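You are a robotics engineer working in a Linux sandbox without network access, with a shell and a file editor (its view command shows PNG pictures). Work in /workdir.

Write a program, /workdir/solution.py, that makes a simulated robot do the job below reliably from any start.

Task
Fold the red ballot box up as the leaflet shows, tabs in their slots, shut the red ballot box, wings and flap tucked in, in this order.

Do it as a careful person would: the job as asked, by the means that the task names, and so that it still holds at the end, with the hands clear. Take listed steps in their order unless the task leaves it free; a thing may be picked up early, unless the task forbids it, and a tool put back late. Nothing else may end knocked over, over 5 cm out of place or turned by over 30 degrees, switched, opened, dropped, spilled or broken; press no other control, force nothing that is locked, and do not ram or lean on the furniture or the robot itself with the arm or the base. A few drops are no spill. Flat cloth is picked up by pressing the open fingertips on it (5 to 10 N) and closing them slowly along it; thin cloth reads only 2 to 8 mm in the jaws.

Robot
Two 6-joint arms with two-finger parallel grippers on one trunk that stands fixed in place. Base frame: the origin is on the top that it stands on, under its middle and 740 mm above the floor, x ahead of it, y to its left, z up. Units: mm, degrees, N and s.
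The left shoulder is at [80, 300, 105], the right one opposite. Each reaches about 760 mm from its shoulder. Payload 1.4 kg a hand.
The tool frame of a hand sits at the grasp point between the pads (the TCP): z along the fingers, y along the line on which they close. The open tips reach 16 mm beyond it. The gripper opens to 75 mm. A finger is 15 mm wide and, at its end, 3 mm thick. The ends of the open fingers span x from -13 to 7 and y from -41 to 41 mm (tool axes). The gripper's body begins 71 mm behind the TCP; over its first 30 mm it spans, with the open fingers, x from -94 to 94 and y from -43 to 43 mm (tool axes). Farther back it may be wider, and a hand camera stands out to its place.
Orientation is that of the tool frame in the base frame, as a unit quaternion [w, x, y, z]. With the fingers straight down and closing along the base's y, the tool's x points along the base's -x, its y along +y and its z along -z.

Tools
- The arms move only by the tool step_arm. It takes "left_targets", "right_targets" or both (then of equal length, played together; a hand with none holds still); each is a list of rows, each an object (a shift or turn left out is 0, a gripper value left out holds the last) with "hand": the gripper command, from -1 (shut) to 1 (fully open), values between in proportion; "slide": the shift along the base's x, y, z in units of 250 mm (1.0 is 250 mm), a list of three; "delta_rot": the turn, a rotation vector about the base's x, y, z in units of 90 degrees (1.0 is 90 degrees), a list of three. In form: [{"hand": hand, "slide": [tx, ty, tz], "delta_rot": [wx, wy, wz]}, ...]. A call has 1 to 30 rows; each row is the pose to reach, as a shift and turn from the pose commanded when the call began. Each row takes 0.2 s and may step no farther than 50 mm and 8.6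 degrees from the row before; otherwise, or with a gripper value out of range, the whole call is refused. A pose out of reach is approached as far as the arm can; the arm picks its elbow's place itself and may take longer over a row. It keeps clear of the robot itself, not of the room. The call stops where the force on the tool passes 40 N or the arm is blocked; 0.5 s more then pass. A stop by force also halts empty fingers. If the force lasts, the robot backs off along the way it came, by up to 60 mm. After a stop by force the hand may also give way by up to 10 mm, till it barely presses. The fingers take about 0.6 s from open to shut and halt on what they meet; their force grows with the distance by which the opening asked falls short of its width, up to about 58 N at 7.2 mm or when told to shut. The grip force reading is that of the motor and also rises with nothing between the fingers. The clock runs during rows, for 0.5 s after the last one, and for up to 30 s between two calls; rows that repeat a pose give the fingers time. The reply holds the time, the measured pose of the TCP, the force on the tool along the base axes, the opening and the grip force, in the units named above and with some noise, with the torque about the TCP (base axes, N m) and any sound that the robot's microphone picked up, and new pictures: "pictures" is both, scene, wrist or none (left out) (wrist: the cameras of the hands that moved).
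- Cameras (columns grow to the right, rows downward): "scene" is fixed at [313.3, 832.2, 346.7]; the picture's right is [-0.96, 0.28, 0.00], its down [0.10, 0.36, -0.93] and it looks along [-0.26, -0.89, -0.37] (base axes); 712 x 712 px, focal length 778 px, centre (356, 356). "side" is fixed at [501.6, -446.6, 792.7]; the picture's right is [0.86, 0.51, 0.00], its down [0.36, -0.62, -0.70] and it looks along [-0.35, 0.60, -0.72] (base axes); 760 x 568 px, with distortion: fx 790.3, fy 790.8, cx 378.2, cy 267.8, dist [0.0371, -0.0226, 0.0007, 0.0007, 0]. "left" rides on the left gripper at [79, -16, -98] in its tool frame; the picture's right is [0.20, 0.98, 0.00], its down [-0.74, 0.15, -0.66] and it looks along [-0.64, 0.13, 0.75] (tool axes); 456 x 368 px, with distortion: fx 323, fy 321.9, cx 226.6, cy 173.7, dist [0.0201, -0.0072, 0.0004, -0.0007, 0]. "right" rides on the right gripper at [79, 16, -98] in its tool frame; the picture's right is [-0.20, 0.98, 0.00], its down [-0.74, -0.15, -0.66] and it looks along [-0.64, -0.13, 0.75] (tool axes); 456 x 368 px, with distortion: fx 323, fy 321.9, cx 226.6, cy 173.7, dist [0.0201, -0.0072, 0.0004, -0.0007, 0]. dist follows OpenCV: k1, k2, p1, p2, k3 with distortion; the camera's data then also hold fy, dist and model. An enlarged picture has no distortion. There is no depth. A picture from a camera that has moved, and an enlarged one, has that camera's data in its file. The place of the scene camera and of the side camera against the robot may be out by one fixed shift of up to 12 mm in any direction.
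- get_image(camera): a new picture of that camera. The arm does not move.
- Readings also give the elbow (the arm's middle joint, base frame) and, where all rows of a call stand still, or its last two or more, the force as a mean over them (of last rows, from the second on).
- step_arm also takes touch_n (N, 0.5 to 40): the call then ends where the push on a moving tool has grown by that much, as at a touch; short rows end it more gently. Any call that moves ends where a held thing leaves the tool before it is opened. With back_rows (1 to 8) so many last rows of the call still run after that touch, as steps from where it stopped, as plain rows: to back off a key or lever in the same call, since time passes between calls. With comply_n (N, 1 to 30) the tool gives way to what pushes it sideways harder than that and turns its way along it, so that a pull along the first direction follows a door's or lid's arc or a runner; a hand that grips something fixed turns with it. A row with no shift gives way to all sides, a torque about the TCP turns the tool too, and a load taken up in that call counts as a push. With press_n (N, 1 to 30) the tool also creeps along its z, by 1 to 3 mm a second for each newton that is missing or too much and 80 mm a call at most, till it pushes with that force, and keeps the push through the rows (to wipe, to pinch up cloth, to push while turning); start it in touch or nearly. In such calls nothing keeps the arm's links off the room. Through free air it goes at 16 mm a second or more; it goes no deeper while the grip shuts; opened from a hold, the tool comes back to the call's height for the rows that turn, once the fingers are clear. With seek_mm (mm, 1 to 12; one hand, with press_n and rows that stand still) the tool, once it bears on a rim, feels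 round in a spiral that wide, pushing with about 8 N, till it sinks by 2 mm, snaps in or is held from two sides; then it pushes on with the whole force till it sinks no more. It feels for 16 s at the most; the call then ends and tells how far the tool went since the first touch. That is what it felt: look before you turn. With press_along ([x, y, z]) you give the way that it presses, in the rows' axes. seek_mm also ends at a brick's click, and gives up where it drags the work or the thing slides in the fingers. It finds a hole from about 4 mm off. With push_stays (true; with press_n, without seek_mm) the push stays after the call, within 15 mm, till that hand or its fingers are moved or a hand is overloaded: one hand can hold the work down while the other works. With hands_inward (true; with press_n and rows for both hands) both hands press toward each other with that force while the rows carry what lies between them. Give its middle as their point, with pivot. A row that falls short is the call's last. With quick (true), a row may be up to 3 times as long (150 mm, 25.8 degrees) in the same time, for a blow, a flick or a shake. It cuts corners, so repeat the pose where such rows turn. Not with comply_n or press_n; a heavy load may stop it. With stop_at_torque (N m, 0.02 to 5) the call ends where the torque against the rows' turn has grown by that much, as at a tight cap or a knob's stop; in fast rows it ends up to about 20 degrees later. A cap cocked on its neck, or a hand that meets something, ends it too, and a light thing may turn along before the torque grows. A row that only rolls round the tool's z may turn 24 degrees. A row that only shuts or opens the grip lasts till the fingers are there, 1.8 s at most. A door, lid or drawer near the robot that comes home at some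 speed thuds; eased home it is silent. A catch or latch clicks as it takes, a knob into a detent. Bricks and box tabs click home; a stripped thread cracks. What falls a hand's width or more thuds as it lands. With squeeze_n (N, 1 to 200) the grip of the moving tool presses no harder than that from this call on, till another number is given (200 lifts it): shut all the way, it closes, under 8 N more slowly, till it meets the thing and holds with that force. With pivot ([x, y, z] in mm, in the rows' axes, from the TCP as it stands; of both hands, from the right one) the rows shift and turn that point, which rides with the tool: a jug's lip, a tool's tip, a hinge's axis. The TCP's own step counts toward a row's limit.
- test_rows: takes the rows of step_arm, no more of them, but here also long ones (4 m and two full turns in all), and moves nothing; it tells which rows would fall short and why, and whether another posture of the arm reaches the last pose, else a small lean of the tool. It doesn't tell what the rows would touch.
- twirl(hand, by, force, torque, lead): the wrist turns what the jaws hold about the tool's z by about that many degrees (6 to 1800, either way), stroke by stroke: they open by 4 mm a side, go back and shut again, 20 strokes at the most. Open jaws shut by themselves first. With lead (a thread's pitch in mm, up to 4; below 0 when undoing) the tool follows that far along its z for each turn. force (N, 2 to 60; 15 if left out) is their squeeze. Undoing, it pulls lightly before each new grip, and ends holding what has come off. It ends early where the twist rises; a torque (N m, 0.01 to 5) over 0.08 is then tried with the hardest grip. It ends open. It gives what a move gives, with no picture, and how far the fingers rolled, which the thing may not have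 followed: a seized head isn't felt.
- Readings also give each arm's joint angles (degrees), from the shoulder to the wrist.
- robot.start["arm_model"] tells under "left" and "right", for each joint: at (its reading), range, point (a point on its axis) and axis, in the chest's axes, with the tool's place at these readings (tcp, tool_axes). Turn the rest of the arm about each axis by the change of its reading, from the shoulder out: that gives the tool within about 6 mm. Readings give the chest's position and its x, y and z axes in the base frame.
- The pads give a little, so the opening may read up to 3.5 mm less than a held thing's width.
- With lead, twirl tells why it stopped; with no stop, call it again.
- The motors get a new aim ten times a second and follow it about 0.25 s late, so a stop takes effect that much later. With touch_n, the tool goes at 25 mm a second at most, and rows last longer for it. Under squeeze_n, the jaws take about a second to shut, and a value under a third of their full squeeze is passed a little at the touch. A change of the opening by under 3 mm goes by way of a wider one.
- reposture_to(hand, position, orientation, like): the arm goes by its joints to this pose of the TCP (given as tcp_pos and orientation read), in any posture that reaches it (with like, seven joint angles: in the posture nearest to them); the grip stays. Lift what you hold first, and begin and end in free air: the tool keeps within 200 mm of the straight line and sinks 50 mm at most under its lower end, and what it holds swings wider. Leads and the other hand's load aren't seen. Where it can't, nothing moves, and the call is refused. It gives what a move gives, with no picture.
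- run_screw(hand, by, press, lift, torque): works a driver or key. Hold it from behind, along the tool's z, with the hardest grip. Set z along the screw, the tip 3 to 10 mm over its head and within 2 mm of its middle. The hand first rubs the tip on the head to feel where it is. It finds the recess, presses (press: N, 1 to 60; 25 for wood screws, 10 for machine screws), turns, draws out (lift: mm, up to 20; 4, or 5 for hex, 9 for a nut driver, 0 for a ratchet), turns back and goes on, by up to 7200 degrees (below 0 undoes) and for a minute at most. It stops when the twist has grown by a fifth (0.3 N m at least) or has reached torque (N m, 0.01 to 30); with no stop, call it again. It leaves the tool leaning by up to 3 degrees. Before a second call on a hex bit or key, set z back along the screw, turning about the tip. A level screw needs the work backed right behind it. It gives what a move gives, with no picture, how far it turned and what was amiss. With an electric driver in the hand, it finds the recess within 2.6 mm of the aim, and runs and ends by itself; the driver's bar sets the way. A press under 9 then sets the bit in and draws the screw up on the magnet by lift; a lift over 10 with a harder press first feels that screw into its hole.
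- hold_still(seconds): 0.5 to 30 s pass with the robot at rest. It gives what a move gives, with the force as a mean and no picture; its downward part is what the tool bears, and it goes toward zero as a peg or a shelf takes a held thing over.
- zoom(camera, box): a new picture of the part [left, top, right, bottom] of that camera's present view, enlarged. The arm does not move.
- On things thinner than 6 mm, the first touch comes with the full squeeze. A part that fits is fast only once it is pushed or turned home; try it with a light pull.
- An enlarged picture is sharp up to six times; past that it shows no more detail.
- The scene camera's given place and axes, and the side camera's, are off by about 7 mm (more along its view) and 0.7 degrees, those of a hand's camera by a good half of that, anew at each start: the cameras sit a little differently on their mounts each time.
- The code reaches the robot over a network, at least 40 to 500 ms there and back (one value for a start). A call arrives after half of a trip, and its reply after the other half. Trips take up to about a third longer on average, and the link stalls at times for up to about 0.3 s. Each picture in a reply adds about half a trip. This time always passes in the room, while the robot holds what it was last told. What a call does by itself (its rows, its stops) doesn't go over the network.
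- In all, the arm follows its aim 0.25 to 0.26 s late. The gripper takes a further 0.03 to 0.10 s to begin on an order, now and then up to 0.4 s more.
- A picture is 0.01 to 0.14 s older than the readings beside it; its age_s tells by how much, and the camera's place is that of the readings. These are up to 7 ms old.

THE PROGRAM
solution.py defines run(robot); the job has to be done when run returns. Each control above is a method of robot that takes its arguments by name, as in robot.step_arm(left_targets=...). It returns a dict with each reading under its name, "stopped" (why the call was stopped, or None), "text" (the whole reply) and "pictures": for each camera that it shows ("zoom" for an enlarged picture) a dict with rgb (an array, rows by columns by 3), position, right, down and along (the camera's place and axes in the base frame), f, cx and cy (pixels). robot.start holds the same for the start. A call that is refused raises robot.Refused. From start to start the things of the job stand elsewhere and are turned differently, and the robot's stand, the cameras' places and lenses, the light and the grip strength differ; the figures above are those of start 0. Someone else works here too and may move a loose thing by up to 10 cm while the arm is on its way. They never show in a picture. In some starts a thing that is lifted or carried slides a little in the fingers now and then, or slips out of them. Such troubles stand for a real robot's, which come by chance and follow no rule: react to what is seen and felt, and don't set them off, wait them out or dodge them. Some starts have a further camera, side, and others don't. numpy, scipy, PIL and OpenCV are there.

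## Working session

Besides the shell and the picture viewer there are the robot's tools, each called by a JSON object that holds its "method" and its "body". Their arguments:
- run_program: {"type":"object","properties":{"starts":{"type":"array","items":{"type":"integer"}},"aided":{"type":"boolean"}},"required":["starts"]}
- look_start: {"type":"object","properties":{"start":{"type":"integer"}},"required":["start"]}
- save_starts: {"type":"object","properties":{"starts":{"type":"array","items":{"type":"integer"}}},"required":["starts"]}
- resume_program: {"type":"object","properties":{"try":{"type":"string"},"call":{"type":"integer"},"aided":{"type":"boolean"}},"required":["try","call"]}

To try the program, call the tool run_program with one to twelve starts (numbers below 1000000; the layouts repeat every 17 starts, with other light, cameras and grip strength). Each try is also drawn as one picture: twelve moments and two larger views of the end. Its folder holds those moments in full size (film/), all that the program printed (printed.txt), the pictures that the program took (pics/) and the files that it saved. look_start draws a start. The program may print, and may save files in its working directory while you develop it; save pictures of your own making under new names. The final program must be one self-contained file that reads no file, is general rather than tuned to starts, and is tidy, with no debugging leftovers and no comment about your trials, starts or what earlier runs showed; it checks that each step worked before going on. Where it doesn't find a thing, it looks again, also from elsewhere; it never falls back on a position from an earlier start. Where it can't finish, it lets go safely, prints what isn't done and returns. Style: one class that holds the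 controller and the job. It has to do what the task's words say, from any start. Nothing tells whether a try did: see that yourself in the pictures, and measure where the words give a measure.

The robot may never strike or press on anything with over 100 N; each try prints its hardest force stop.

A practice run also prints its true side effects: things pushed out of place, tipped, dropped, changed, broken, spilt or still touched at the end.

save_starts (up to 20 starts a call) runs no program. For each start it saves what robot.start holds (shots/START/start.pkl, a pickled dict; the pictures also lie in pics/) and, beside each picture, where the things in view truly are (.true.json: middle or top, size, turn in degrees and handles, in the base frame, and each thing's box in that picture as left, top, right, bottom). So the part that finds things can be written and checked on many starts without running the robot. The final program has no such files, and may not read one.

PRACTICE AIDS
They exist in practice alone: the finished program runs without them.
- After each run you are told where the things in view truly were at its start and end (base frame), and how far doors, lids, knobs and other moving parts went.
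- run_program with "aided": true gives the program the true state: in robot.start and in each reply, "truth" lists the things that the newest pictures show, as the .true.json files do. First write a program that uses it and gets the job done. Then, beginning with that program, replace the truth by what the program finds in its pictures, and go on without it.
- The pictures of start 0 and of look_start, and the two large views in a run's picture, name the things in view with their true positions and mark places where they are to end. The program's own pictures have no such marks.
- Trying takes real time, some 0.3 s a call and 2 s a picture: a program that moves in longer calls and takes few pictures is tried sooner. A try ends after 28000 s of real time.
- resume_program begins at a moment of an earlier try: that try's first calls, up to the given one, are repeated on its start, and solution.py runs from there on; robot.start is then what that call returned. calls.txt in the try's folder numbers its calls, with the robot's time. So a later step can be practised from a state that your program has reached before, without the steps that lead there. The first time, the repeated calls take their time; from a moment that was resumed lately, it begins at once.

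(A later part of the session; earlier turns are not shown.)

```bash
cd /workdir && cat dev/d_job.py
```

```text
    # ------------------------------------------------------------ pressing and pushing

    def press(self, hand, aim):
        """Brings the shut fingers down on an aim and presses with its push."""
        self.travel(hand, self.moved(aim, (0, 0, 20)))
        self.move(12, hold=1, **{hand: self.moved(aim, (0, 0, -2), 0.2)})
        self.move(12, hold=2, **{hand: self.moved(aim, (0, 0, -2), 1)})

    def here(self, hand, grip=None):
        """The aim at which a hand stays where it is, without load."""
        return self.aim(self.tip(hand), self.box_axes().T @ self.pose(hand)[1], grip=grip)

    def lift_off(self, hand, by=(0, 0, 30)):
        self.move(20, **{hand: [self.here(hand), self.moved(self.here(hand), by)]})
        self.presser = None if self.presser == hand else self.presser

    def withdraw(self):
        """Lets go of everything and draws each hand back along its fingers."""
        order = sorted(HANDS, key=lambda h: (h in (self.holder, self.presser), -self.clearance(h)))
        self.holder = self.presser = None
        for hand in order:
            gripping = self.grip[hand] < self.opening(hand) - 1
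            here = self.here(hand, min(75, self.opening(hand) + 25 * gripping))
            with suppress(Unfinished):
                if self.clearance(hand) < 40:
                    self.move(hold=3, **{hand: here})
                    self.move(15, **{hand: self.moved(here, self.box_axes().T @ here.pose[1][:, 2] * -50 + (0, 0, 10))})
            with suppress(Unfinished):
                self.travel(hand, HOME)

    def clearance(self, hand):
        """How far a hand is from the card."""
        return card_distance(panel_frames(self.box), hand_skin(self.pose(hand), self.opening(hand))[:, :3]).min()

    def pin_floor(self, hand, points, way, leans):
        """Presses the floor down at one of some points, clear of the other hand's way and of what that folds."""
        ways = ([self.aim((*point, 2 * HALF + 6 * abs(r[2, 0])), r, (0, 0, -24), 0, angles=angles, touch=["floor"])
                 for angles in ({}, zip(NAMES[1:], way[-1].state[6:]))]
                for r in tool_turns(leans) for point in points)
        pin = self.roomiest(hand, ways, self.sweep(OTHER[hand], way[-3:]), 20)
        self.give_way(OTHER[hand], pin)
        self.press(hand, pin[0])

    def push_aim(self, crease, angle, panel, point, r, angles=(), touch=()):
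        """The aim at which the shut fingers bear on a panel's outside, near a point, with a crease at an angle."""
        angles = {crease: angle, **dict(angles)}
        place, frame = self.spot(panel, (*point, 0), angles)
        skin = BLADE_SKIN @ r.T @ frame + (*point, 0)
        depth = skin[on_panel(INDEX[panel], skin[:, :2]), 2].max()
        _, hinge, (dx, dy), _ = PANELS[crease]
        lever = abs(np.subtract(point, hinge) @ (dy, -dx))
        force = MOMENT[crease.rstrip("+-")] / lever * np.clip((angle - self.angle(crease)) / 20, 0, 1)
        return self.aim(place - (depth + HALF) * frame[:, 2], r, force * frame[:, 2], 0, angles=angles,
                        touch=[panel, *touch])

    def expect(self, angles):
        """Notes where creases should now be; the next look tells where they are."""
        self.box = self.state(angles)

    # ------------------------------------------------------------ the front wall

    def find_table_edge(self):
        """Feels for the table's far edge, beside the blank."""
        hand = "right" if self.box[1] > 0 else "left"
        frames, near, far = panel_frames(self.box), 230.0, 430.0
        lines = [block(np.arange(near + 40, far, 10), (y,), (0,)) for y in SIGN[hand] * np.arange(120, 400, 10)]
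        y = next(line[0, 1] for line in lines if card_distance(frames, line).min() > 22)
        r = self.box_axes().T @ axes((0.15, 0, -1), (0, SIGN[hand], 0))
        for _ in range(4):
            x = (near + far) / 2
            aim = self.aim(self.to_box(np.array([x, y, 15])), r, grip=0)
            self.give_way(OTHER[hand], [aim])
            self.travel(hand, aim, margin=10)
            self.move(12, hold=2, **{hand: self.moved(aim, (0, 0, -27))})
            near, far = (x, far) if self.pose(hand)[0][2] > -4.5 else (near, x)
            self.move(**{hand: aim})
        self.edge = far + 4

    def drag_ways(self, hand, stations):
        """Ways on which the shut fingers slide a hand's end of the flat blank along."""
        end = SIGN[hand] * np.sign(sind(self.box[3]))
        for (x, y), lean, roll in product(((135, 25), (135, -35), (80, -25), (80, -90), (125, 90), (30, -35)), (8, 22),
                                          (90, 270, 45, 135, 225, 315, 0, 180)):
            r, point = turn(y=end * lean) @ turn(z=roll) @ DOWN, np.array([end * x, y, 0])
            places = np.array([box[:3] + turn(z=box[3]) @ point for box in stations])
            along = unit(places[-1] - places[0] + 1e-6)
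            if places[:, 0].max() < self.edge - 25:
                yield [self.aim(point + (0, 0, 1 + 6 * abs(r[2, 0])), r, 3.5 * along @ turn(z=box[3]) - (0, 0, 11), 0, box=box,
                                touch=NAMES) for box in stations]

    def drag_blank(self, goal):
        """Presses on both ends of the flat blank and slides it along the table, toward (x, y, yaw)."""
        change = np.subtract(goal, self.box[[0, 1, 3]])
        stations = self.stations(self.box[[0, 1, 3]] + change / max(1, np.linalg.norm(change[:2]) / 130, abs(change[2]) / 40), 0)
        near = "left" if self.box[1] > 0 else "right"
        ways = {near: self.roomiest(near, self.drag_ways(near, stations), NO_ARM)}
        ways[OTHER[near]] = self.roomiest(OTHER[near], self.drag_ways(OTHER[near], stations), self.sweep(near, ways[near]))
        self.give_way(OTHER[near], ways[near])
        for hand, way in ways.items():
            start = self.moved(way[0], (0, 0, 0))
            start.load = (way[0].load[0] * (0, 0, 1), start.load[1])
            self.press(hand, start)
        goals = {h: self.pose(h)[0] + way[-1].pose[0] - way[0].pose[0] for h, way in ways.items()}
        self.move(10, hold=2, **ways)
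        self.box[:4] = stations[-1]
        for _ in range(3):
            lack = {h: (goals[h] - self.pose(h)[0]) @ self.box_axes() * (1, 1, 0) for h in HANDS}
            if max(map(np.linalg.norm, lack.values())) < 4:
                break
            ways = {h: [self.moved(way[-1], lack[h].clip(-20, 20), 1)] for h, way in ways.items()}
            self.move(10, hold=2, **ways)
        self.move(hold=1, **{h: self.here(h) for h in HANDS})
        self.move(**{h: self.moved(self.here(h), (0, 0, 35)) for h in HANDS})

    def overhang_lack(self, hand):
        """How much farther the blank has to go for a finger to get under its front wall, beyond the table's edge."""
        return self.edge + 14 - self.to_base((-45 * SIGN[hand], -95, 0))[0]

    def scoop_front(self, hand):
        """Gets under the front wall and folds it over, while the other hand keeps the floor down."""
        other, x = OTHER[hand], -45 * SIGN[hand]
        stages = ((-4, -110), (12, -110), (30, -107), (50, -104), (70, -104), (90, -104), (110, -104), (126, -104), (138, -104))
        ways = ([self.push_aim("front", a, "front", (x, y), r) for a, y in stages]
                for r in blade_turns((0, 1, 0), (40, 46, 36), (20, -20, 10, -10, 28, -28)))
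        way = self.roomiest(hand, ([self.moved(w[0], (0, -25, z)) for z in (28, 0)] + w for w in ways), NO_ARM, 18)
        points = [p for p in product((x, 0, -x), (25, 40)) if self.to_base((*p, 0))[0] < self.edge - 35]
        self.pin_floor(other, points, way, (0, 20, 35))
        self.travel(hand, way[0])
        self.follow(hand, way[1:], 2.5)
        self.move(**{hand: [self.moved(a, (0, 0, 0)) for a in way[-2:-5:-1]] + [self.moved(way[-4], (0, -35, 10))]})
        self.expect({"front": sprung(138)})
        self.lift_off(other, (0, 0, 40))

    def raise_front(self, hand):
        if self.edge == np.inf:
            self.find_table_edge()
            self.look()
        yaw = 90 + np.interp(self.edge, (320, 360), (30, 38)) * SIGN[hand]
        self.attain("the blank does not lie at the table's edge", (),
                    lambda: abs(self.overhang_lack(hand)) < 10 and abs(self.box[3] - yaw) < 8 and abs(self.box[1]) < 55,
                    lambda: self.drag_blank((self.edge - 90, np.clip(self.box[1], -25, 25), yaw)), 5)
        self.scoop_front(hand)

    # ------------------------------------------------------------ the front wall as a handle

    def stations(self, goal, bulge=0.3):
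        """Places (x, y, z, yaw) of the box on the way to a goal (x, y, yaw); while it turns, it keeps off the mast."""
        change = np.array([*goal[:2], 0, goal[2]]) - self.box[:4]
        change[3] = (change[3] + 180) % 360 - 180
        return [self.box[:4] + t * change + (bulge * abs(change[3]) * sind(180 * t), 0, 0, 0)
                for t in np.linspace(0, 1, 2 + int(abs(change[3]) / 15))]

    def carry_way(self, hand, stations, x, lean):
        """The aims of a grip on the front wall, for as many stations as it has room for."""
        best = []
        for side in (1, -1):
            way = []
            for box in stations:
                aim = self.aim((x, -56.5, 24), axes((sind(lean), 0, -cosd(lean)), (side, 0, 0)), grip=44, box=box, touch=["front"])
                aim.room = self.room(hand, [aim], NO_ARM)
                if aim.room < 12:
                    break
                way.append(aim)
            best = max(best, way, key=lambda w: (len(w), min((a.room for a in w), default=0)))
        return best

    def take_hold(self, hand, aim):
        """Grips the front wall from above."""
        over = self.moved(aim, (0, -40 * cosd(self.angle("front")), 0))
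        self.give_way(OTHER[hand], [over])
        self.travel(hand, self.moved(over, (0, 0, 55)))
        offset = self.follow(hand, over, 2.5, 2)
        self.move(hold=4, **{hand: self.moved(aim, offset, grip=0)})
        self.holder, self.handle = hand, (self.to_box(aim.pose[0]), self.box_axes().T @ aim.pose[1])
        self.expect({"front": 90})

    def held_aim(self, box=None, lift=0.0, tilt=0.0, press=0.0):
        """The holding hand's aim for a place of the box, lifted, or tilted so that its + end rises."""
        (place, r), lean, pivot = self.handle, turn(y=-tilt), np.array([-98 * np.sign(tilt), 0, 0])
        return self.aim(pivot + lean @ (place - pivot) + (0, 0, lift), lean @ r, (0, 0, -press), 0, box=box)

    def carry(self, stations):
        way = [self.held_aim(box, 3) for box in stations]
        self.give_way(OTHER[self.holder], way)
        self.move(**{self.holder: way})
        self.box[:4] = stations[-1]
        self.follow(self.holder, self.held_aim(), 2.5, 2)
        self.move(**{self.holder: self.held_aim(press=4)})

    def let_go(self):
        hand, self.holder = self.holder, None
        if hand:
            here = self.aim(self.tip(hand), self.handle[1], grip=44)
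            self.give_way(OTHER[hand], [self.moved(here, (0, 0, 60))])
            self.move(hold=3, **{hand: here})
            self.move(**{hand: self.moved(here, (0, 0, 60))})
            self.look()

    def holds(self, hand, x):
        """Whether a hand has the front wall in its fingers, at about x."""
        return self.holder == hand and self.opening(hand) > 1.0 and np.linalg.norm(self.tip(hand) - (x, -56.5, 24)) < 12

    def hold(self, hand, goal, x=0, lean=0):
        """Has a hand hold the box at a goal (x, y, yaw), by a leaning grip at x; changes grips on the way if it must."""
        for _ in range(5):
            stations = self.stations(goal)
            lack = stations[-1] - stations[0]
            if not self.holds(hand, x):
                self.let_go()
                stations = self.stations(goal)
                way = self.carry_way(hand, stations, x, lean)
                if len(way) < len(stations):
                    way = self.carry_way(hand, stations, 0, 0)
                if not way:
                    break
                self.take_hold(hand, way[0])
                stations = stations[:len(way)]
            elif np.linalg.norm(lack[:2]) < 12 and abs(lack[3]) < 5:
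                return
            self.carry(stations)
            self.look()
        raise Unfinished("the box could not be brought into place")

    def hold_for(self, hand):
        """Has the box held, lid away from the robot, so that a hand can work at the end on its side."""
        s = SIGN[hand]
        goal = (238, -5 * s, -90 - 15 * s)
        if self.holder == hand:
            self.carry(self.stations(goal))
        self.hold(OTHER[hand], goal, 45 * s, -33 * s)

    # ------------------------------------------------------------ the back wall

    def back_ways(self, x):
        for r in blade_turns((0, -1, 0), (54, 48, 42)):
            way = [self.push_aim("back", a, "flap", (x, y), r)
                   for a, y in ((7, 274), (20, 270), (38, 266), (56, 262), (74, 258), (92, 250)) if a > self.angle("back") - 30]
            way += [self.push_aim("back", a, "lid", (x, y), r) for a, y in ((102, 200), (106, 145))]
            way += [self.moved(self.push_aim("back", a, "back", (x, 111), r, {"lid": min(0, 125 - a)}, ["lid"]), (0, 0, 0), push)
                    for a, push in ((108, 1), (122, 1), (136, 2), (146, 4.5), (155 + 3 * self.attempt, 5.5))]
            yield [self.moved(way[0], (0, 30, z)) for z in (30, 0)] + way

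    def raise_back(self, hand):
        """One hand tilts the blank and then keeps it down; the other gets under the flap and folds the back wall over."""
        other, end = OTHER[hand], -SIGN[hand]
        if self.holder:
            self.let_go()
        self.hold(hand, (205, -95 * end, 90 - 105 * end))
        way = self.roomiest(other, self.back_ways(52 * end))
        self.travel(other, way[0])
        if self.angle("back") < 20:
            self.follow(hand, self.held_aim(tilt=12 * end), 3, 2, free=(0, 0, 1))
        self.follow(other, way[1:3], 3, 1)
        self.move(**{hand: self.held_aim()})
        here, self.holder = self.aim(self.tip(hand), self.handle[1], grip=44), None
        self.move(hold=3, **{hand: here})
        self.move(**{hand: self.moved(here, (0, 0, 60))})
        upright, aslant = (self.aim((48 * end, -22, 2), turn(x=lean) @ axes((0, 0, -1), (-end, 0, 0)), (0, 0, -20), 0,
                                    touch=["floor"]) for lean in (8, 38))
        self.press(hand, upright)
        self.follow(other, way[3:-5], 8, 0)
        self.move(10, **{hand: aslant})
        self.follow(other, way[-5:], 2)
        self.move(**{other: [self.moved(a, (0, 0, 0)) for a in way[:-6:-2]] + [self.moved(way[-5], (0, 60, 10))]})
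        self.expect({"front": 66, "back": sprung(148), "lid": -8, "back ear+": -12, "back ear-": -12})
        self.move(10, **{hand: upright})
        self.lift_off(hand, (0, 0, 80))

    # ------------------------------------------------------------ ears and side walls

    def ear_ways(self, wall, end):
< truncated lines 273-311 >
...[:-4:-1]] + [self.moved(way[-3], (45 * end, 0, -10))]})
        self.expect({"outer" + MARK[end]: 42, "top" + MARK[end]: 4})

    def nudge_back(self, hand):
        """Pushes the back wall upright by its wing, so that its ears lie low enough for the side walls."""
        end = -SIGN[hand]
        wing = "wing" + MARK[end]
        self.hold_for(hand)
        ways = ([self.push_aim("back", a, wing, (122 * end, 186), r, angles, ["lid"])
                 for a, angles in ((self.angle("back") - 10, {}), (85, {}), (96, {"lid": 4, wing: 4}))]
                for back, slant, roll in product((20, 8, -4), (50, 65, 35), range(0, 360, 45))
                for r in [turn(x=-back) @ turn(y=end * slant) @ turn(z=roll) @ DOWN])
        way = self.roomiest(hand, ways, enough=18)
        self.travel(hand, way[0])
        self.follow(hand, way[1:], 4, 1)
        self.move(**{hand: [self.moved(a, (0, 0, 0)) for a in way[::-1]]})
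        self.expect({"back": 85, "lid": -4})

    def roll_ways(self, end):
        """Ways on which one finger takes the inner wall round; a stage is the outer wall's angle, the roll, and the lean."""
        outer, top, inner = (name + MARK[end] for name in ("outer", "top", "inner"))
        first, rolled = self.angle(outer), self.angle(top) + self.angle(inner)
        stages = [(first - 14, 0, 38), (62, 10, 36), (82, 18, 32), (90, 38, 26), (90, 62, 22), (90, 86, 20), (90, 108, 16),
                  (90, 130, 10), (90, 150, 3), (90, 166, 0), (90, 180, 0)]
        for slant, y in product((8, 16, 24, 0), (-14, -26, -2)):
            def aim(place, lean, push, grip, finger, angles):
                r = turn(x=slant) @ turn(y=end * lean) @ axes((0, 0, -1), (0, -1, 0))
                return self.aim(place, r, push, grip, (0, finger * end * np.sign(r[0, 1]) * grip / 2, 0), angles,
                                touch=[*side_panels(end), "floor"])

            way = []
            if rolled > 70:  # curled over already: the outer finger sets the wall upright first
                way = [aim((end * (x + 63 * cosd(wall)), y, 36), 30, (0, 0, 0), 75, 1, {outer: wall})
                       for x, wall in ((108, first), (100, 90))]
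            for wall, roll, lean in stages[np.clip(int(rolled - 10) // 20 + 2, 7, 9) * len(way) // 2:]:
                angles = {outer: wall, top: roll / 2, inner: roll / 2}
                place, frame = self.spot(inner, (214 * end, y, -HALF), angles)
                grip = 70 if roll < 90 else (100.5 - end * place[0]) / cosd(lean)
                push = (MOMENT["inner"] / 50 * frame[:, 2] * min(1, (roll + 1) / 18) if roll < 90
                        else (-2.5 * end, 0, -2.4 * sind(roll)))
                way.append(aim(place, lean, push, grip, -1, angles))
            yield [self.moved(way[0], (25 * end, 0, 0))] + way

    def roll_side(self, hand):
        """One finger rolls the inner wall over the ears, while the other backs the outer wall."""
        end = -SIGN[hand]
        self.hold_for(hand)
        way, self.rolling = self.roomiest(hand, self.roll_ways(end), enough=18), end
        self.travel(hand, way[0])
        rising = 5 if len(way) > 9 else 3
        offset = self.follow(hand, way[1:rising], 9, 0)
        self.follow(hand, way[rising:-1], 2, 0, offset)
        self.seat_tabs(hand, end, way[-1])

    def seat_tabs(self, hand, end, last):
        """Pinches the double wall and bears down; till the tabs click, lets the jaws slide down it; then presses its top home."""
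        upright, y = self.box_axes().T @ last.pose[1], self.to_box(last.pose[0])[1]

        def bear(grip, press=0.0, z=28, step=5):
            with suppress(Unfinished):
                self.move(step, hold=2, **{hand: self.aim((95 * end, y, z), upright, (0, 0, -press), grip)})
            self.trace(hand, last, np.zeros(3), np.ones(3) * press)

        self.expect(zip(side_panels(end), ROLLED))
        for loose in (10.2, 10.8):
            bear(7, step=25)
            bear(7, 20)
            if end not in self.seated:
                bear(7, 20 + np.clip(0.85 * (31 - self.force(hand)[2]), 0, 14))
            if end not in self.seated:
                bear(7, 22, step=25)
                bear(loose, 22)
            bear(None, z=self.tip(hand)[2], step=25)
            bear(15, z=24, step=25)
            if end in self.seated:
                break
        self.move(hold=1, **{hand: [self.aim((95 * end, y, z), upright, grip=30) for z in (28, 30, 95)]})
        self.press(hand, self.roomiest(hand, self.top_ways(end), enough=18)[0])
        self.lift_off(hand)

    def top_ways(self, end):
        """Ways to press on the top of a side wall."""
        for lean, slant, side in product((0, 10), (0, 15, -15), (1, -1)):
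            r = turn(x=slant) @ turn(y=end * lean) @ axes((0, 0, -1), (side, 0, 0))
            yield [self.aim((93 * end, 0, 66), r, (0, 0, -24), 0, touch=side_panels(end))]

    def fold_side(self, hand):
        """Folds the end of the box on a hand's side."""
        end = -SIGN[hand]
        outer, top, inner, *ears = side_panels(end)
        for ear in ears:
            self.attain(f"the {ear[:-1]} is not folded in", [ear], lambda: self.angle(ear) > 77,
                        lambda: self.fold_ear(hand, ear.split()[0]))
        self.attain("a side wall is not raised", [outer], lambda: self.angle(outer) > 28, lambda: self.raise_side(hand))
        self.attain("the back wall is not upright", ["back"], lambda: self.angle("back") > 84 - 3 * self.attempt or self.seated,
                    lambda: self.nudge_back(hand))
        self.attain("the tabs are not in their slots", [outer, top, inner],
                    lambda: end in self.seated, lambda: self.roll_side(hand), 4)
        self.rolling = None

    # ------------------------------------------------------------ wings, flap and lid

    def wing_ways(self, end):
        """Ways in from the side of the upright lid; a stage is x and z on the lid, opening, wing's angle, force on it."""
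        wing, upright = "wing" + MARK[end], {"lid": 90 - self.angle("back")}
        origin, lid = self.spot("lid", (0, 0, 0), upright)
        stages = ((150, -28, 56, 0, 0), (120, -22, 56, 0, 0), (120, 14, 56, 20, 1.2), (110, 32, 56, 52, 2.4),
                  (88, 38, 56, 90, 3), (70, 34, 48, 116, 3), (59, 25, 34, 138, 2), (54, 11.5, 12.5, 163, 0),
                  (54, 22, 27, 161, 0), (54, 36, 41, 140, 0), (56, 50, 55, 120, 0), (62, 68, 74, 95, 0))
        for slant in (52, 60, 44):
            r = lid @ axes((-end * sind(slant), -cosd(slant), 0), (0, 1, 0))
            yield [self.aim(origin + lid @ (x * end, 160, z), r, lid @ (-end * sind(angle), 0, cosd(angle)) * force, grip,
                            (0, np.sign(r[:, 1] @ lid[:, 2]) * grip / 2, 0), {wing: angle, **upright}, touch=[wing, "lid"])
                   for x, z, grip, angle, force in stages]

    def fold_wing(self, hand):
        """Sweeps a wing round with one finger, pinches it toward the lid and lets it spring back."""
        end = -SIGN[hand]
        self.hold_for(hand)
        way = self.roomiest(hand, self.wing_ways(end), enough=14)
        self.travel(hand, way[0])
        offset = self.follow(hand, way[1:7], 3, 2)
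        self.follow(hand, way[7], 99, 0, offset)
        self.move(6, **{hand: [self.moved(a, offset) for a in way[8:]]})
        self.move(**{hand: self.moved(way[-1], (75 * end, 0, 45))})
        self.expect({"wing" + MARK[end]: 90, "back": 89, "lid": -1})

    def pin_side(self, hand):
        """Presses the box down by the top of a side wall, leaning out of the lid's way."""
        end = -SIGN[hand]
        if self.presser == hand:
            return
        if self.holder:
            self.carry(self.stations((238, 0, -90 + 2 * SIGN[hand])))
            self.let_go()
        r = turn(y=end * 32) @ axes((0, 0, -1), (0, -1, 0))
        for x in (93.5, 91.5, 95.5):
            aim = self.aim((x * end, -5, 67), r, (0, 0, -22), 0)
            self.travel(hand, self.moved(aim, (0, 0, 25)))
            offset = self.follow(hand, self.moved(aim, (0, 0, 5)), 1.2, 3) - (0, 0, 3)
            for share in (0, 0.3, 1):
                self.move(8, hold=2, **{hand: self.moved(aim, offset, share)})
                if self.tip(hand)[2] < 58:
                    break
            else:
                self.presser = hand
                return self.look()
            self.lift_off(hand, (0, 0, 40))
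            self.look()
        raise Unfinished("the box could not be held down")

    def flap_ways(self, end):
        """Ways on which a hand grips the flap from above and bends it, with the lid leaning back."""
        lean, flap = self.angle("back") + self.angle("lid") - 90, self.angle("flap")
        stages = [(305, 40, lean, flap, 0), (250, 40, lean, flap, 0), (250, 0, lean, flap, 0), (250, 0, -8, 30, 2.5),
                  (250, 0, -15, 58, 3), (250, 0, -20, 84, 3), (250, 0, -20, 107, 3),
                  (250, 0, -16, 85, 1.5), (250, 0, -10, 58, 0), (250, 40, -10, 58, 0), (310, 40, -10, 58, 0)]
        for slant, x, side in product((30, 38, 22), (0, -25), (-1, 1)):
            way = []
            for y, grip, lean, angle, force in stages:
                angles = {"lid": 90 + lean - self.angle("back"), "flap": angle}
                place, frame = self.spot("flap", (end * (x - (y - 250) * sind(slant)), y, 0), angles)
                r = frame @ turn(x=max(0, -lean - angle - 3)) @ axes((end * sind(slant), -cosd(slant), 0), (side * end, 0, 0))
                way.append(self.aim(place, r, (0, force, -1), grip, angles=angles, touch=["flap"]))
            yield way

    def crease_flap(self, hand):
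        self.pin_side(OTHER[hand])
        way = self.roomiest(hand, self.flap_ways(SIGN[hand]), enough=18)
        self.travel(hand, way[0])
        offset = self.follow(hand, way[1], 2.5, 2)
        self.move(hold=4, **{hand: self.moved(way[2], offset)})
        self.follow(hand, way[3:7], 3, 2, offset, (0, 1, 0))
        self.move(hold=1, **{hand: [self.moved(a, offset, 1) for a in way[7:9]]})
        self.move(hold=3, **{hand: self.moved(way[9], offset)})
        self.move(**{hand: self.moved(way[10], offset)})
        self.expect({"flap": 55})

    def rise(self):
        """The lid's angle over the level."""
        return 180 - self.angle("back") - self.angle("lid")

    def lid_ways(self, end, y, stages):
        """Ways on which the rear finger takes the lid down.

        A stage gives the back wall's angle, the lid's rise, the flap's angle, the opening, and the push on lid and flap."""
        for slant, side in product((25, 35, 12), (1, -1)):
            way = []
            for back, rise, flap, grip, on_lid, on_flap in stages:
                angles = {"back": back, "lid": 180 - back - rise, "flap": flap}
                r = turn(x=np.clip(90 - rise, 0, 30)) @ turn(y=-end * slant) @ axes((0, 0, -1), (side, 0, 0))
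                place, lid = self.spot("lid", (20 * end, y, -HALF), angles)
                push = on_lid * lid[:, 2] + on_flap * self.spot("flap", (0, 0, 0), angles)[1][:, 2]
                corner = (-6 * np.sign(r[2, 0]), np.sign(r[1, 1]) * (grip / 2 if grip else -2), 0)
                way.append(self.aim(place, r, push, grip, corner, angles, touch=["lid", "flap", "front"]))
            yield [self.moved(way[0], (0, 0, 55))] + way

    def crease_lid(self, hand):
        """Takes the lid nearly down and lets it come back."""
        self.pin_side(OTHER[hand])
        back, first, flap = self.angle("back"), self.rise(), self.angle("flap")
        stages = [(back, first + 9, flap, 0, 0, 0)] + [(89, a, flap, 0, 2.4, 0) for a in (76, 54, 32, 10) if a < first]
        way = self.roomiest(hand, self.lid_ways(SIGN[hand], 212, stages), enough=18)
        self.travel(hand, way[0])
        self.move(**{hand: way[1]})
        self.follow(hand, way[2:], 2.5, 2, free=(0, 1, 1))
        self.move(12, **{hand: [self.moved(a, (0, 0, 8)) for a in way[:-4:-1]]})
        self.expect({"lid": sprung(80)})

    def shut_lid(self, hand):
        """The rear finger takes the lid down, while the front one bends the flap in behind the front wall."""
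        self.pin_side(OTHER[hand])
        flap = self.angle("flap")
        stages = [(self.angle("back"), self.rise() + 16, flap, 75, 0, 0), (89, 34, flap, 75, 1, 0), (88, 33, 76, 62, 0.5, 2),
                  (87, 33, 90, 50, 0.5, 3), (86, 33, 107, 38, 1.2, 3), (86, 27, 104, 38, 1.8, 3), (86, 21, 100, 38, 2, 3),
                  (86, 21, 98, 75, 2, 0), (86, 10, 92, 75, 2.8, 0), (86, -1, 86, 75, 4, 0)]
        way = self.roomiest(hand, self.lid_ways(SIGN[hand], 202, stages), enough=18)
        self.travel(hand, way[0])
        self.move(**{hand: way[1]})
        offset = np.zeros(3)
        for aim in way[2:]:
            offset = self.follow(hand, aim, 2.5, 2, offset, (0, 1, 1))
        self.lift_off(hand, (0, -25, 50))
        self.expect({"back": 85, "lid": 96, "flap": 82})

    # ------------------------------------------------------------ the job

    def attain(self, lack, creases, done, step, tries=3):
        """Repeats a step that moves some creases until a look shows it done."""
        for self.attempt in range(tries):
            if done():
                return
            try:
                step()
            except Unfinished as trouble:
                print(f"Trouble: {trouble}.")
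                self.withdraw()
            self.look(creases)
        if not done():
            raise Unfinished(lack)

    def fold_up(self, first):
        self.attain("the front wall is not raised", ["front"], lambda: self.angle("front") > 55, lambda: self.raise_front(first))
        self.attain("the back wall is not raised", ["back", "front", "lid", "back ear+", "back ear-"],
                    lambda: self.angle("back") > 83.5 - 1.5 * self.attempt,
                    lambda: self.raise_back(first))
        for hand in (OTHER[first], first):
            if -SIGN[hand] not in self.seated:
                self.fold_side(hand)

    def shut(self, first):
        for hand in (first, OTHER[first]):
            wing = "wing" + MARK[-SIGN[hand]]
            self.attain("a wing is not folded in", [wing], lambda: self.angle(wing) > 80, lambda: self.fold_wing(hand))
        hand = OTHER[first]
        self.attain("the flap is not folded", ["flap"], lambda: self.angle("flap") > 42, lambda: self.crease_flap(hand))
        self.attain("the lid is not folded", ["lid"], lambda: self.rise() < 58, lambda: self.crease_lid(hand))
        self.attain("the lid is not shut", ["lid", "flap"], lambda: self.rise() < 4, lambda: self.shut_lid(hand))
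        self.lift_off(first, (-20 * SIGN[first], 0, 40))
        self.look(["lid"])

    def work(self):
        try:
            self.calibrate()
            first = "right" if cosd(self.box[3]) > 0 else "left"
            self.fold_up(first)
            self.shut(first)
        except Unfinished as trouble:
            self.withdraw()
            print(f"Not done: {trouble}.")
```

```bash
cd /workdir && sed -n 270,315p dev/d_job.py
```

```text
    # ------------------------------------------------------------ ears and side walls

    def ear_ways(self, wall, end):
        """Ways to push an ear round, while the hand's lean and heading go from one pair of angles to another."""
        name, side = f"{wall} ear{MARK[end]}", 1 if wall == "back" else -1
        first, touch = self.angle(name), ["floor", "outer" + MARK[end]]
        for (start, stop), roll in product((((40, -12), (40, 40)), ((40, 0), (40, 0)), ((50, -12), (50, 40)), ((55, 0), (30, 40)),
                                            ((70, 0), (30, 40)), ((70, 0), (64, 40)), ((70, 0), (40, 40)), ((28, -12), (28, 40))), range(0, 360, 45)):
            way = [self.push_aim(name, angle, name, (134 * end, 76 * side),
                                 turn(z=-end * side * heading) @ turn(y=end * lean) @ turn(z=roll) @ DOWN, (), touch)
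                   for angle, lean, heading in np.linspace((first - 12, *start), (160, *stop), 2 + int((160 - first) / 24))]
            yield [self.moved(way[0], (30 * end, 5 * side, 30))] + way

    def fold_ear(self, hand, wall):
        """Folds an ear far in, so that it springs back to a right angle."""
        end = -SIGN[hand]
        name = f"{wall} ear{MARK[end]}"
        self.hold_for(hand)
        way = self.roomiest(hand, self.ear_ways(wall, end), enough=20)
        self.travel(hand, way[0])
        self.follow(hand, way[1:], 2)
        self.expect({name: 86})
        back = [self.moved(a, (0, 0, 0)) for a in way[::-1] if a.state[STATE[name]] > 60]
        self.move(12, **{hand: back + [self.moved(back[-1], (30 * end, 0, 30))]})

    def side_ways(self, end):
        outer, inner = "outer" + MARK[end], "inner" + MARK[end]
        for y, r in product((0, 30, -30), blade_turns((-end, 0, 0), (54, 48, 42))):
            way = [self.push_aim(outer, a, inner, (x * end, y), r) for a, x in ((9, 216), (28, 213), (50, 210), (72, 208), (92, 205))]
            yield [self.moved(way[0], (30 * end, 0, z)) for z in (30, 0)] + way

    def raise_side(self, hand):
        """The holding hand tilts the box; the other gets under the side wall and folds it up."""
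        end = -SIGN[hand]
        self.hold_for(hand)
        way = self.roomiest(hand, self.side_ways(end), enough=18)
        self.travel(hand, way[0])
        self.follow(self.holder, self.held_aim(tilt=8 * end), 3, 2, free=(0, 0, 1))
        self.follow(hand, way[1:3], 3, 1)
        self.move(**{self.holder: self.held_aim(press=4)})
        self.follow(hand, way[3:], 3, 1)
        self.move(**{hand: [self.moved(a, (12 * end, 0, -8)) for a in way[:-4:-1]] + [self.moved(way[-3], (45 * end, 0, -10))]})
        self.expect({"outer" + MARK[end]: 42, "top" + MARK[end]: 4})

    def nudge_back(self, hand):
        """Pushes the back wall upright by its wing, so that its ears lie low enough for the side walls."""
```

```bash
cd /workdir && sed -n 1,330p dev/c_ctl.py
```

```text
class Unfinished(Exception):
    """A step of the job could not be done."""


class BallotBoxJob:
    """Controller and job: calibrates on the blank, then folds the box step by step."""

    ARM_SPREAD = np.array([20, 12, 6, 0.4, 1.2, 0.2, 0.8, 0.8, 1.0, 3, 2, 4, 4, 4, 4, 0.6, 0.6, 0.6])
    CAMERA_SPREAD = np.array([8, 8, 8, 0.7, 0.7, 0.7])
    VIEWS = ((80, 50), (50, 64), (92, 22))  # a hand camera's heading from straight ahead, and its dip

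    def __init__(self, robot):
        self.robot = robot
        self.reading = robot.start
        self.box = np.zeros(len(STATE))
        self.attempt = 0
        self.edge = np.inf                               # x of the table's far edge
        self.error = {h: np.zeros(18) for h in HANDS}    # stand, joint offsets, camera mount
        self.mount, self.eye, self.fixed = {}, {}, {}
        self.holder = self.handle = None                 # the hand that grips the front wall, and its pose there
        self.presser = None                              # the hand that keeps the box down by a side wall
        self.rolling = None                              # the end whose side wall is being rolled
        self.clicks = dict.fromkeys(MARK, 0)             # how many tabs have clicked home at each end
        self.unsure = set()
        self.sent = {h: self.read_pose(h) for h in HANDS}
        self.first_joints = {h: self.joints(h) for h in HANDS}
        self.grip = {h: 75.0 for h in HANDS}
        self.load = {h: (np.zeros(3), np.zeros(3)) for h in HANDS}    # force, and where on the tool
        for name, picture in robot.start["pictures"].items():
            view = make_view(picture, name)
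            if name in HANDS:
                p, r = chain(name, np.delete(robot.start["arm_model"][name]["at"], 2))[0]
                self.mount[name], self.eye[name] = ((view.given[0] - p) @ r, r.T @ view.given[1]), view
            else:
                self.fixed[name], self.error[name] = view, np.zeros(6)

    # ------------------------------------------------------------ readings

    def call(self, control, **arguments):
        reply = getattr(self.robot, control)(**arguments)
        if "left_tcp_pos" in reply:
            self.reading = reply
        if self.rolling:
            self.clicks[self.rolling] += "".join(re.findall("heard: .*", reply["text"])).count("click")
        return reply

    @property
    def seated(self):
        """The ends whose tabs are in their slots."""
        return [end for end in MARK if self.clicks[end] >= 2]

    def read_pose(self, hand):
        r = Rotation.from_quat(np.roll(self.reading[hand + "_orientation"], -1)).as_matrix()
        return self.reading[hand + "_tcp_pos"] + TIP * r[:, 2], r

    def joints(self, hand):
        return joints_for(hand, self.read_pose(hand))

    def pose(self, hand):
        """Where the tool truly is, bent by what it pushes with."""
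        q = self.joints(hand)
        return true_pose(hand, q, self.error[hand], sag(hand, q) - FLEX * torques(hand, q, *self.load[hand]))

    def opening(self, hand):
        return self.reading[hand + "_gripper_width"]

    def force(self, hand):
        """The force on the tool along the box's axes."""
        return np.array(self.reading.get(hand + "_mean force", self.reading[hand + "_contact_force"])) @ self.box_axes()

    def box_axes(self):
        return turn(z=self.box[3])

    def to_base(self, point):
        return self.box_axes() @ point + [self.box[0], self.box[1], 0]

    def to_box(self, point):
        return (point - np.array([self.box[0], self.box[1], 0])) @ self.box_axes()

    def tip(self, hand):
        return self.to_box(self.pose(hand)[0])

    def state(self, angles=()):
        state = self.box.copy()
        for name, value in dict(angles).items():
            state[STATE[name]] = value
        return state

    def spot(self, panel, point, angles=()):
        """Place and axes of a point of the flat blank, in the box's axes, with some creases at other angles."""
        state = np.r_[np.zeros(6), self.state(angles)[6:]]
        r, p = (part[INDEX[panel]] for part in panel_frames(state))
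        return r @ point + p, r

    def angle(self, name):
        return self.box[STATE[name]]

    # ------------------------------------------------------------ motion

    def aim(self, place, r, push=(0, 0, 0), grip=None, at=(0, 0, 0), angles=(), box=None, touch=()):
        """A waypoint in the box's axes: the place for the tool's point `at`, tool axes and the force to push with.

        The box may by then have other crease angles, or stand elsewhere (x, y, z, yaw)."""
        state = self.state(angles)
        state[:4] = state[:4] if box is None else box
        b = turn(z=state[3])
        return SimpleNamespace(pose=(b @ (place - r @ at) + [*state[:2], 0], b @ r), load=(b @ push, np.array(at)),
                               grip=grip, state=state, touch=touch)

    def moved(self, aim, by, push=0.0, grip=None):
        """An aim shifted along the box's axes, with a share of its push."""
        return SimpleNamespace(pose=(aim.pose[0] + turn(z=aim.state[3]) @ by, aim.pose[1]), state=aim.state,
                               touch=aim.touch, load=(push * aim.load[0], aim.load[1]), grip=aim.grip if grip is None else grip)

    def command(self, hand, aim):
        """The motor angles to ask for, so that the soft arm gets to an aim."""
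        q = motor_angles(hand, aim.pose, self.error[hand])
        return q + (GIVE + FLEX) * torques(hand, q, *aim.load)

    def move(self, step=25.0, hold=0, **ways):
        """Takes one or both hands through their waypoints, in step with each other."""
        ways = {h: w if isinstance(w, list) else [w] for h, w in ways.items()}
        self.drive({h: [(self.command(h, a), a.grip) for a in w] for h, w in ways.items()}, step, hold)
        for hand, way in ways.items():
            self.load[hand] = way[-1].load

    def drive(self, ways, step=25.0, hold=0):
        """Plays lists of (motor angles, opening), straight in joint space between them."""
        rows, now = {h: [] for h in ways}, {h: joints_for(h, self.sent[h]) for h in ways}
        for k in range(max(map(len, ways.values()))):
            goals = {h: (np.clip(w[min(k, len(w) - 1)][0], LOW + 1, HIGH - 1), w[min(k, len(w) - 1)][1])
                     for h, w in ways.items()}
            count = 1
            for hand, (q, _) in goals.items():
                poses = [chain(hand, now[hand] + (q - now[hand]) * t)[0] for t in np.linspace(0, 1, 5)]
                for (p0, r0), (p1, r1) in zip(poses, poses[1:]):
                    count = max(count, int(4 * max(np.linalg.norm(p1 - p0) / step,
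                                                   np.linalg.norm(turn_of(r1 @ r0.T)) / 7.5) + 0.999))
            for hand, (q, grip) in goals.items():
                self.grip[hand] = self.grip[hand] if grip is None else grip
                rows[hand] += [(now[hand] + (q - now[hand]) * (i + 1) / count, self.grip[hand]) for i in range(count)]
                now[hand] = q
        rows = {h: r + r[-1:] * hold for h, r in rows.items()}
        for first in range(0, max(map(len, rows.values())), 30):
            targets = {}
            for hand, all_rows in rows.items():
                (p0, r0), part = self.sent[hand], [(chain(hand, q)[0], grip) for q, grip in all_rows[first:first + 30]]
                targets[hand + "_targets"] = [
                    {"slide": ((p - TIP * r[:, 2] - p0 + TIP * r0[:, 2]) / 250).tolist(),
                     "delta_rot": (turn_of(r @ r0.T) / 90).tolist(), "hand": float(np.clip(grip / 37.5 - 1, -1, 1))}
                    for (p, r), grip in part]
                self.sent[hand] = part[-1][0]
            reply = self.call("step_arm", **targets)
            if reply["stopped"] or "out of reach" in reply["text"]:
                rest = {h: [(joints_for(h, self.sent[h]), None)] for h in HANDS}
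                self.sent, self.unsure = {h: self.read_pose(h) for h in HANDS}, set(HANDS)
                slid = re.search(r"row (\d+) \((\w+) hand\): the held thing left", reply["text"])
                if slid and slid[2] != self.holder:
                    return self.drive({**rest, **{h: r[first + int(slid[1]) - 1:] for h, r in rows.items()}}, step)
                raise Unfinished(reply["stopped"] or "a pose was out of reach")

    def shapes(self, hand, q, opening, asked=None):
        """An arm as it truly stands, and as the robot's own guard takes it to stand."""
        return (arm_shape(hand, q, opening, self.error[hand]),
                arm_shape(hand, q if asked is None else asked, opening, np.zeros(12)))

    def shape(self, hand):
        return [np.vstack(parts) for parts in self.shapes(hand, self.joints(hand), self.opening(hand))]

    def sweep(self, hand, way):
        """The shape of an arm all along a way."""
        along = [self.shapes(hand, motor_angles(hand, a.pose, self.error[hand]), a.grip or 0) for a in way[::-2]]
        return [np.vstack(sum(parts, ())) for parts in zip(*along)]

    def rooms(self, hand, q, opening, frames, other, touch=None, asked=None):
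        """How far an arm keeps from its own root, the stand, the other arm, the table, the card and its own axis.

        At work the fingers need less room, and none from the panels that they are to touch."""
        shapes = self.shapes(hand, q, opening, asked)
        own = [(gap(tool, root) + 3, gap(np.vstack([middle, tool]), STAND_BALLS) + 3, gap(np.vstack([root, middle, tool]), rest))
               for (root, middle, tool), rest in zip(shapes, other)]
        outer = np.vstack(shapes[0][:0:-1])
        size, slack = outer[:, 3], np.zeros(len(outer))
        if touch is not None:
            slack[:2 * len(FINGER_SKIN)] = np.tile(np.minimum(2.2 + FINGER_SKIN[:, 2] / 36, 1), 2)
        table = np.where(outer[:, 0] > self.edge, np.hypot(outer[:, 0] - self.edge, outer[:, 2].clip(0)), outer[:, 2])
        card = np.minimum(card_distance(frames, outer[:, :3], [n for n in NAMES if n not in (touch or ())]) + 8 * slack,
                          card_distance(frames, outer[:, :3], touch or ()) + 35 * slack)
        return np.array([*np.min(own, 0), (table + 35 * slack - size).min(), (card - size).min(), wrist_reach(q) - 35])

    def room(self, hand, way, other, floor=-np.inf):
        """The least room along a way; the count ends once it is under the floor."""
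        least = np.inf
        for aim in way[-1:] + way[:-1]:
            q, asked = motor_angles(hand, aim.pose, self.error[hand]), self.command(hand, aim)
            least = min(least, 3 * joint_room(q), 3 * joint_room(asked) + 6)
            if least > floor:
                least = min(least, *self.rooms(hand, q, aim.grip or 0, panel_frames(aim.state), other, aim.touch, asked))
            if least <= floor:
                break
        return least

    def roomiest(self, hand, ways, other=None, enough=25):
        """The first of some ways that has room enough, or else the one with the most room."""
        other, best, most = self.shape(OTHER[hand]) if other is None else other, None, 3 - 3 * min(self.attempt, 2)
        for way in ways:
            room = self.room(hand, way, other, most)
            if room > most:
                best, most = way, room
            if most >= enough:
                break
        if best is None:
            raise Unfinished(f"the {hand} hand has no room to work")
        return best

    def give_way(self, hand, way):
        """Sends an idle hand home if it is near a way of the other one."""
        if gap(self.shape(hand)[0], self.sweep(OTHER[hand], way)[0]) < 70:
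            self.travel(hand, HOME)

    def follow(self, hand, way, within=2.0, tries=4, offset=np.zeros(3), free=(1, 1, 1)):
        """Goes through aims and corrects, along the free axes, for what the soft arm lacks; gives the last correction."""
        way = way if isinstance(way, list) else [way]
        for k, aim in enumerate(way + way[-1:] * tries):
            self.move(hold=1, **{hand: self.moved(aim, offset, 1)})
            lack = (aim.pose[0] - self.pose(hand)[0]) @ turn(z=aim.state[3]) * free
            self.trace(hand, aim, lack, offset)
            if k >= len(way) - 1 and (np.linalg.norm(lack) < within or np.linalg.norm(self.force(hand)) > 31):
                break
            offset = np.clip(offset + 0.8 * np.clip(lack, -12, 12), -25, 25)
        return offset

    def travel(self, hand, goal, grip=None, margin=20, hold=0):
        """Takes a hand through free air to an aim or to motor angles."""
        if isinstance(goal, SimpleNamespace):
            goal, grip = motor_angles(hand, goal.pose, self.error[hand]), goal.grip
        start, grip = joints_for(hand, self.sent[hand]), self.grip[hand] if grip is None else grip
        goal, frames, other = np.clip(goal, LOW + 1, HIGH - 1), panel_frames(self.box), self.shape(OTHER[hand])
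        opening = min(grip, self.grip[hand])
        ends = [(q, self.rooms(hand, q, opening, frames, other)) for q in (start, goal)]

        def is_free(q):
            need = np.min([room - 3 + 0.15 * np.linalg.norm((q - end) * SWEEP) for end, room in ends], 0)
            return (self.rooms(hand, q, opening, frames, other) > np.minimum(need, margin)).all()

        way = free_way(start, goal, is_free)
        if way is None:
            raise Unfinished(f"there is no free way for the {hand} hand")
        self.load[hand] = np.zeros((2, 3))
        way = [start] * (2 if opening < self.grip[hand] - 10 else 0) + [q for q in way for _ in range(2)]
        self.drive({hand: [(q, opening) for q in way[:-1]] + [(goal, grip)] * (3 if grip > opening else 1)}, 45, hold)
        if hand in self.unsure:
            self.take_over(hand, self.sent[hand])

    def take_over(self, hand, pose):
        """Sets the commanded pose, which the robot does not tell, to a known one near the hand."""
        p, r = self.sent[hand] = pose
        self.call("reposture_to", hand=hand, position=(p - TIP * r[:, 2]).tolist(),
                  orientation=np.roll(Rotation.from_matrix(r).as_quat(), 1).tolist())
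        self.unsure.discard(hand)

    # ------------------------------------------------------------ looking

    def camera_pose(self, view, error=None):
        error = self.error[view.camera] if error is None else error
        if view.camera not in HANDS:
            return view.given[0] + error[:3], view.given[1] @ turn(*error[3:])
        p, r = true_pose(view.camera, view.joints[view.camera], error, view.bent)
        place, look = self.mount[view.camera]
        return p + r @ (place + error[12:15]), r @ look @ turn(*error[15:])

    def note_robot(self, view):
        """Stores with a view how the robot stood."""
        view.joints = {h: self.joints(h) for h in HANDS}
        view.openings = {h: self.opening(h) for h in HANDS}
        if view.camera in HANDS:
            hand, (place, look) = view.camera, self.mount[view.camera]
            r = view.given[1] @ look.T
            q = view.joints[hand] = joints_for(hand, (view.given[0] - r @ place, r))
            view.bent = sag(hand, q) - FLEX * torques(hand, q, *self.load[hand])
        self.mask_robot(view, self.error)
        return view

    def mask_robot(self, view, errors):
        view.rods, view.hands = list(STAND), []
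        for hand, q in view.joints.items():
            own, margin = hand == view.camera, 7 if errors[hand].any() else 18
            view.hands.append((true_pose(hand, q, errors[hand], view.bent if own else None), view.openings[hand],
                               5 if own else margin))
            view.rods += [(a, b, size + margin - 3) for a, b, size in arm_rods(hand, q, errors[hand])[:9 if own else 12]]

    def picture(self, camera):
        return self.note_robot(make_view(self.call("get_image", camera=camera)["pictures"][camera], camera))

    def watch_ways(self, hand, heading, dip):
        """Aims at which the hand's camera overlooks the box, those nearest to a direction first."""
        place, look = self.mount[hand]
        camera = axes(look @ (0, -sind(6), cosd(6)), look[:, 1])
        wanted, *others = (self.box_axes().T @ turn(z=-SIGN[hand] * h) @ (cosd(d), 0, -sind(d))
                           for h, d in [(heading, dip), *product(range(0, 360, 20), (26, 38, 50, 62, 74))])
        for along in [wanted] + sorted(others, key=lambda a: -a @ wanted):
            for far, roll in product((370, 310, 430), sorted(range(-150, 181, 30), key=abs)):
                r = turn(*(SIGN[hand] * roll * along)) @ axes(along, np.array([0, 0, 1.0])) @ camera.T
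                yield [self.aim((0, 15, 40) - far * along, r, grip=75, at=place)]

    def watch(self, hand, viewpoint):
        """Takes a free hand to where its camera overlooks the box."""
        other = [balls + (0, 0, 0, 35) for balls in self.shape(OTHER[hand])]
        aim = self.roomiest(hand, self.watch_ways(hand, *viewpoint), other, 30)[0]
        if np.linalg.norm((self.command(hand, aim) - self.joints(hand)) * SWEEP) > 70:
            self.travel(hand, aim, hold=2)

    def overlook(self, viewpoint):
        """Views from the fixed cameras, and from the free hands once they are out of the way."""
        free = [hand for hand in HANDS if hand not in (self.holder, self.presser)]
        for hand in sorted(free, key=lambda h: self.tip(h)[2]):
            self.watch(hand, viewpoint)
        return [self.picture(camera) for camera in (*free, *self.fixed)]

    def spread(self, creases):
        """How far each part of the box's state may be from what is expected; the named creases may be anywhere."""
        shift = 4 if self.presser else 10 if self.holder else 30
        spread = {**dict.fromkeys(NAMES[1:], 3), "x": shift, "y": shift, "yaw": shift / 2, "front": 0 if self.holder else 10,
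                  "back": 8, "lid": 8, "back ear+": 6, "back ear-": 6, **dict.fromkeys(creases, ANYWHERE)}
        for end in self.seated:
            spread.update(dict.fromkeys(side_panels(end), 0), front=min(2, spread["front"]), back=4)
        return np.array([spread.get(name, 0) for name in STATE], float)

    def rating(self, views, state, spread):
```

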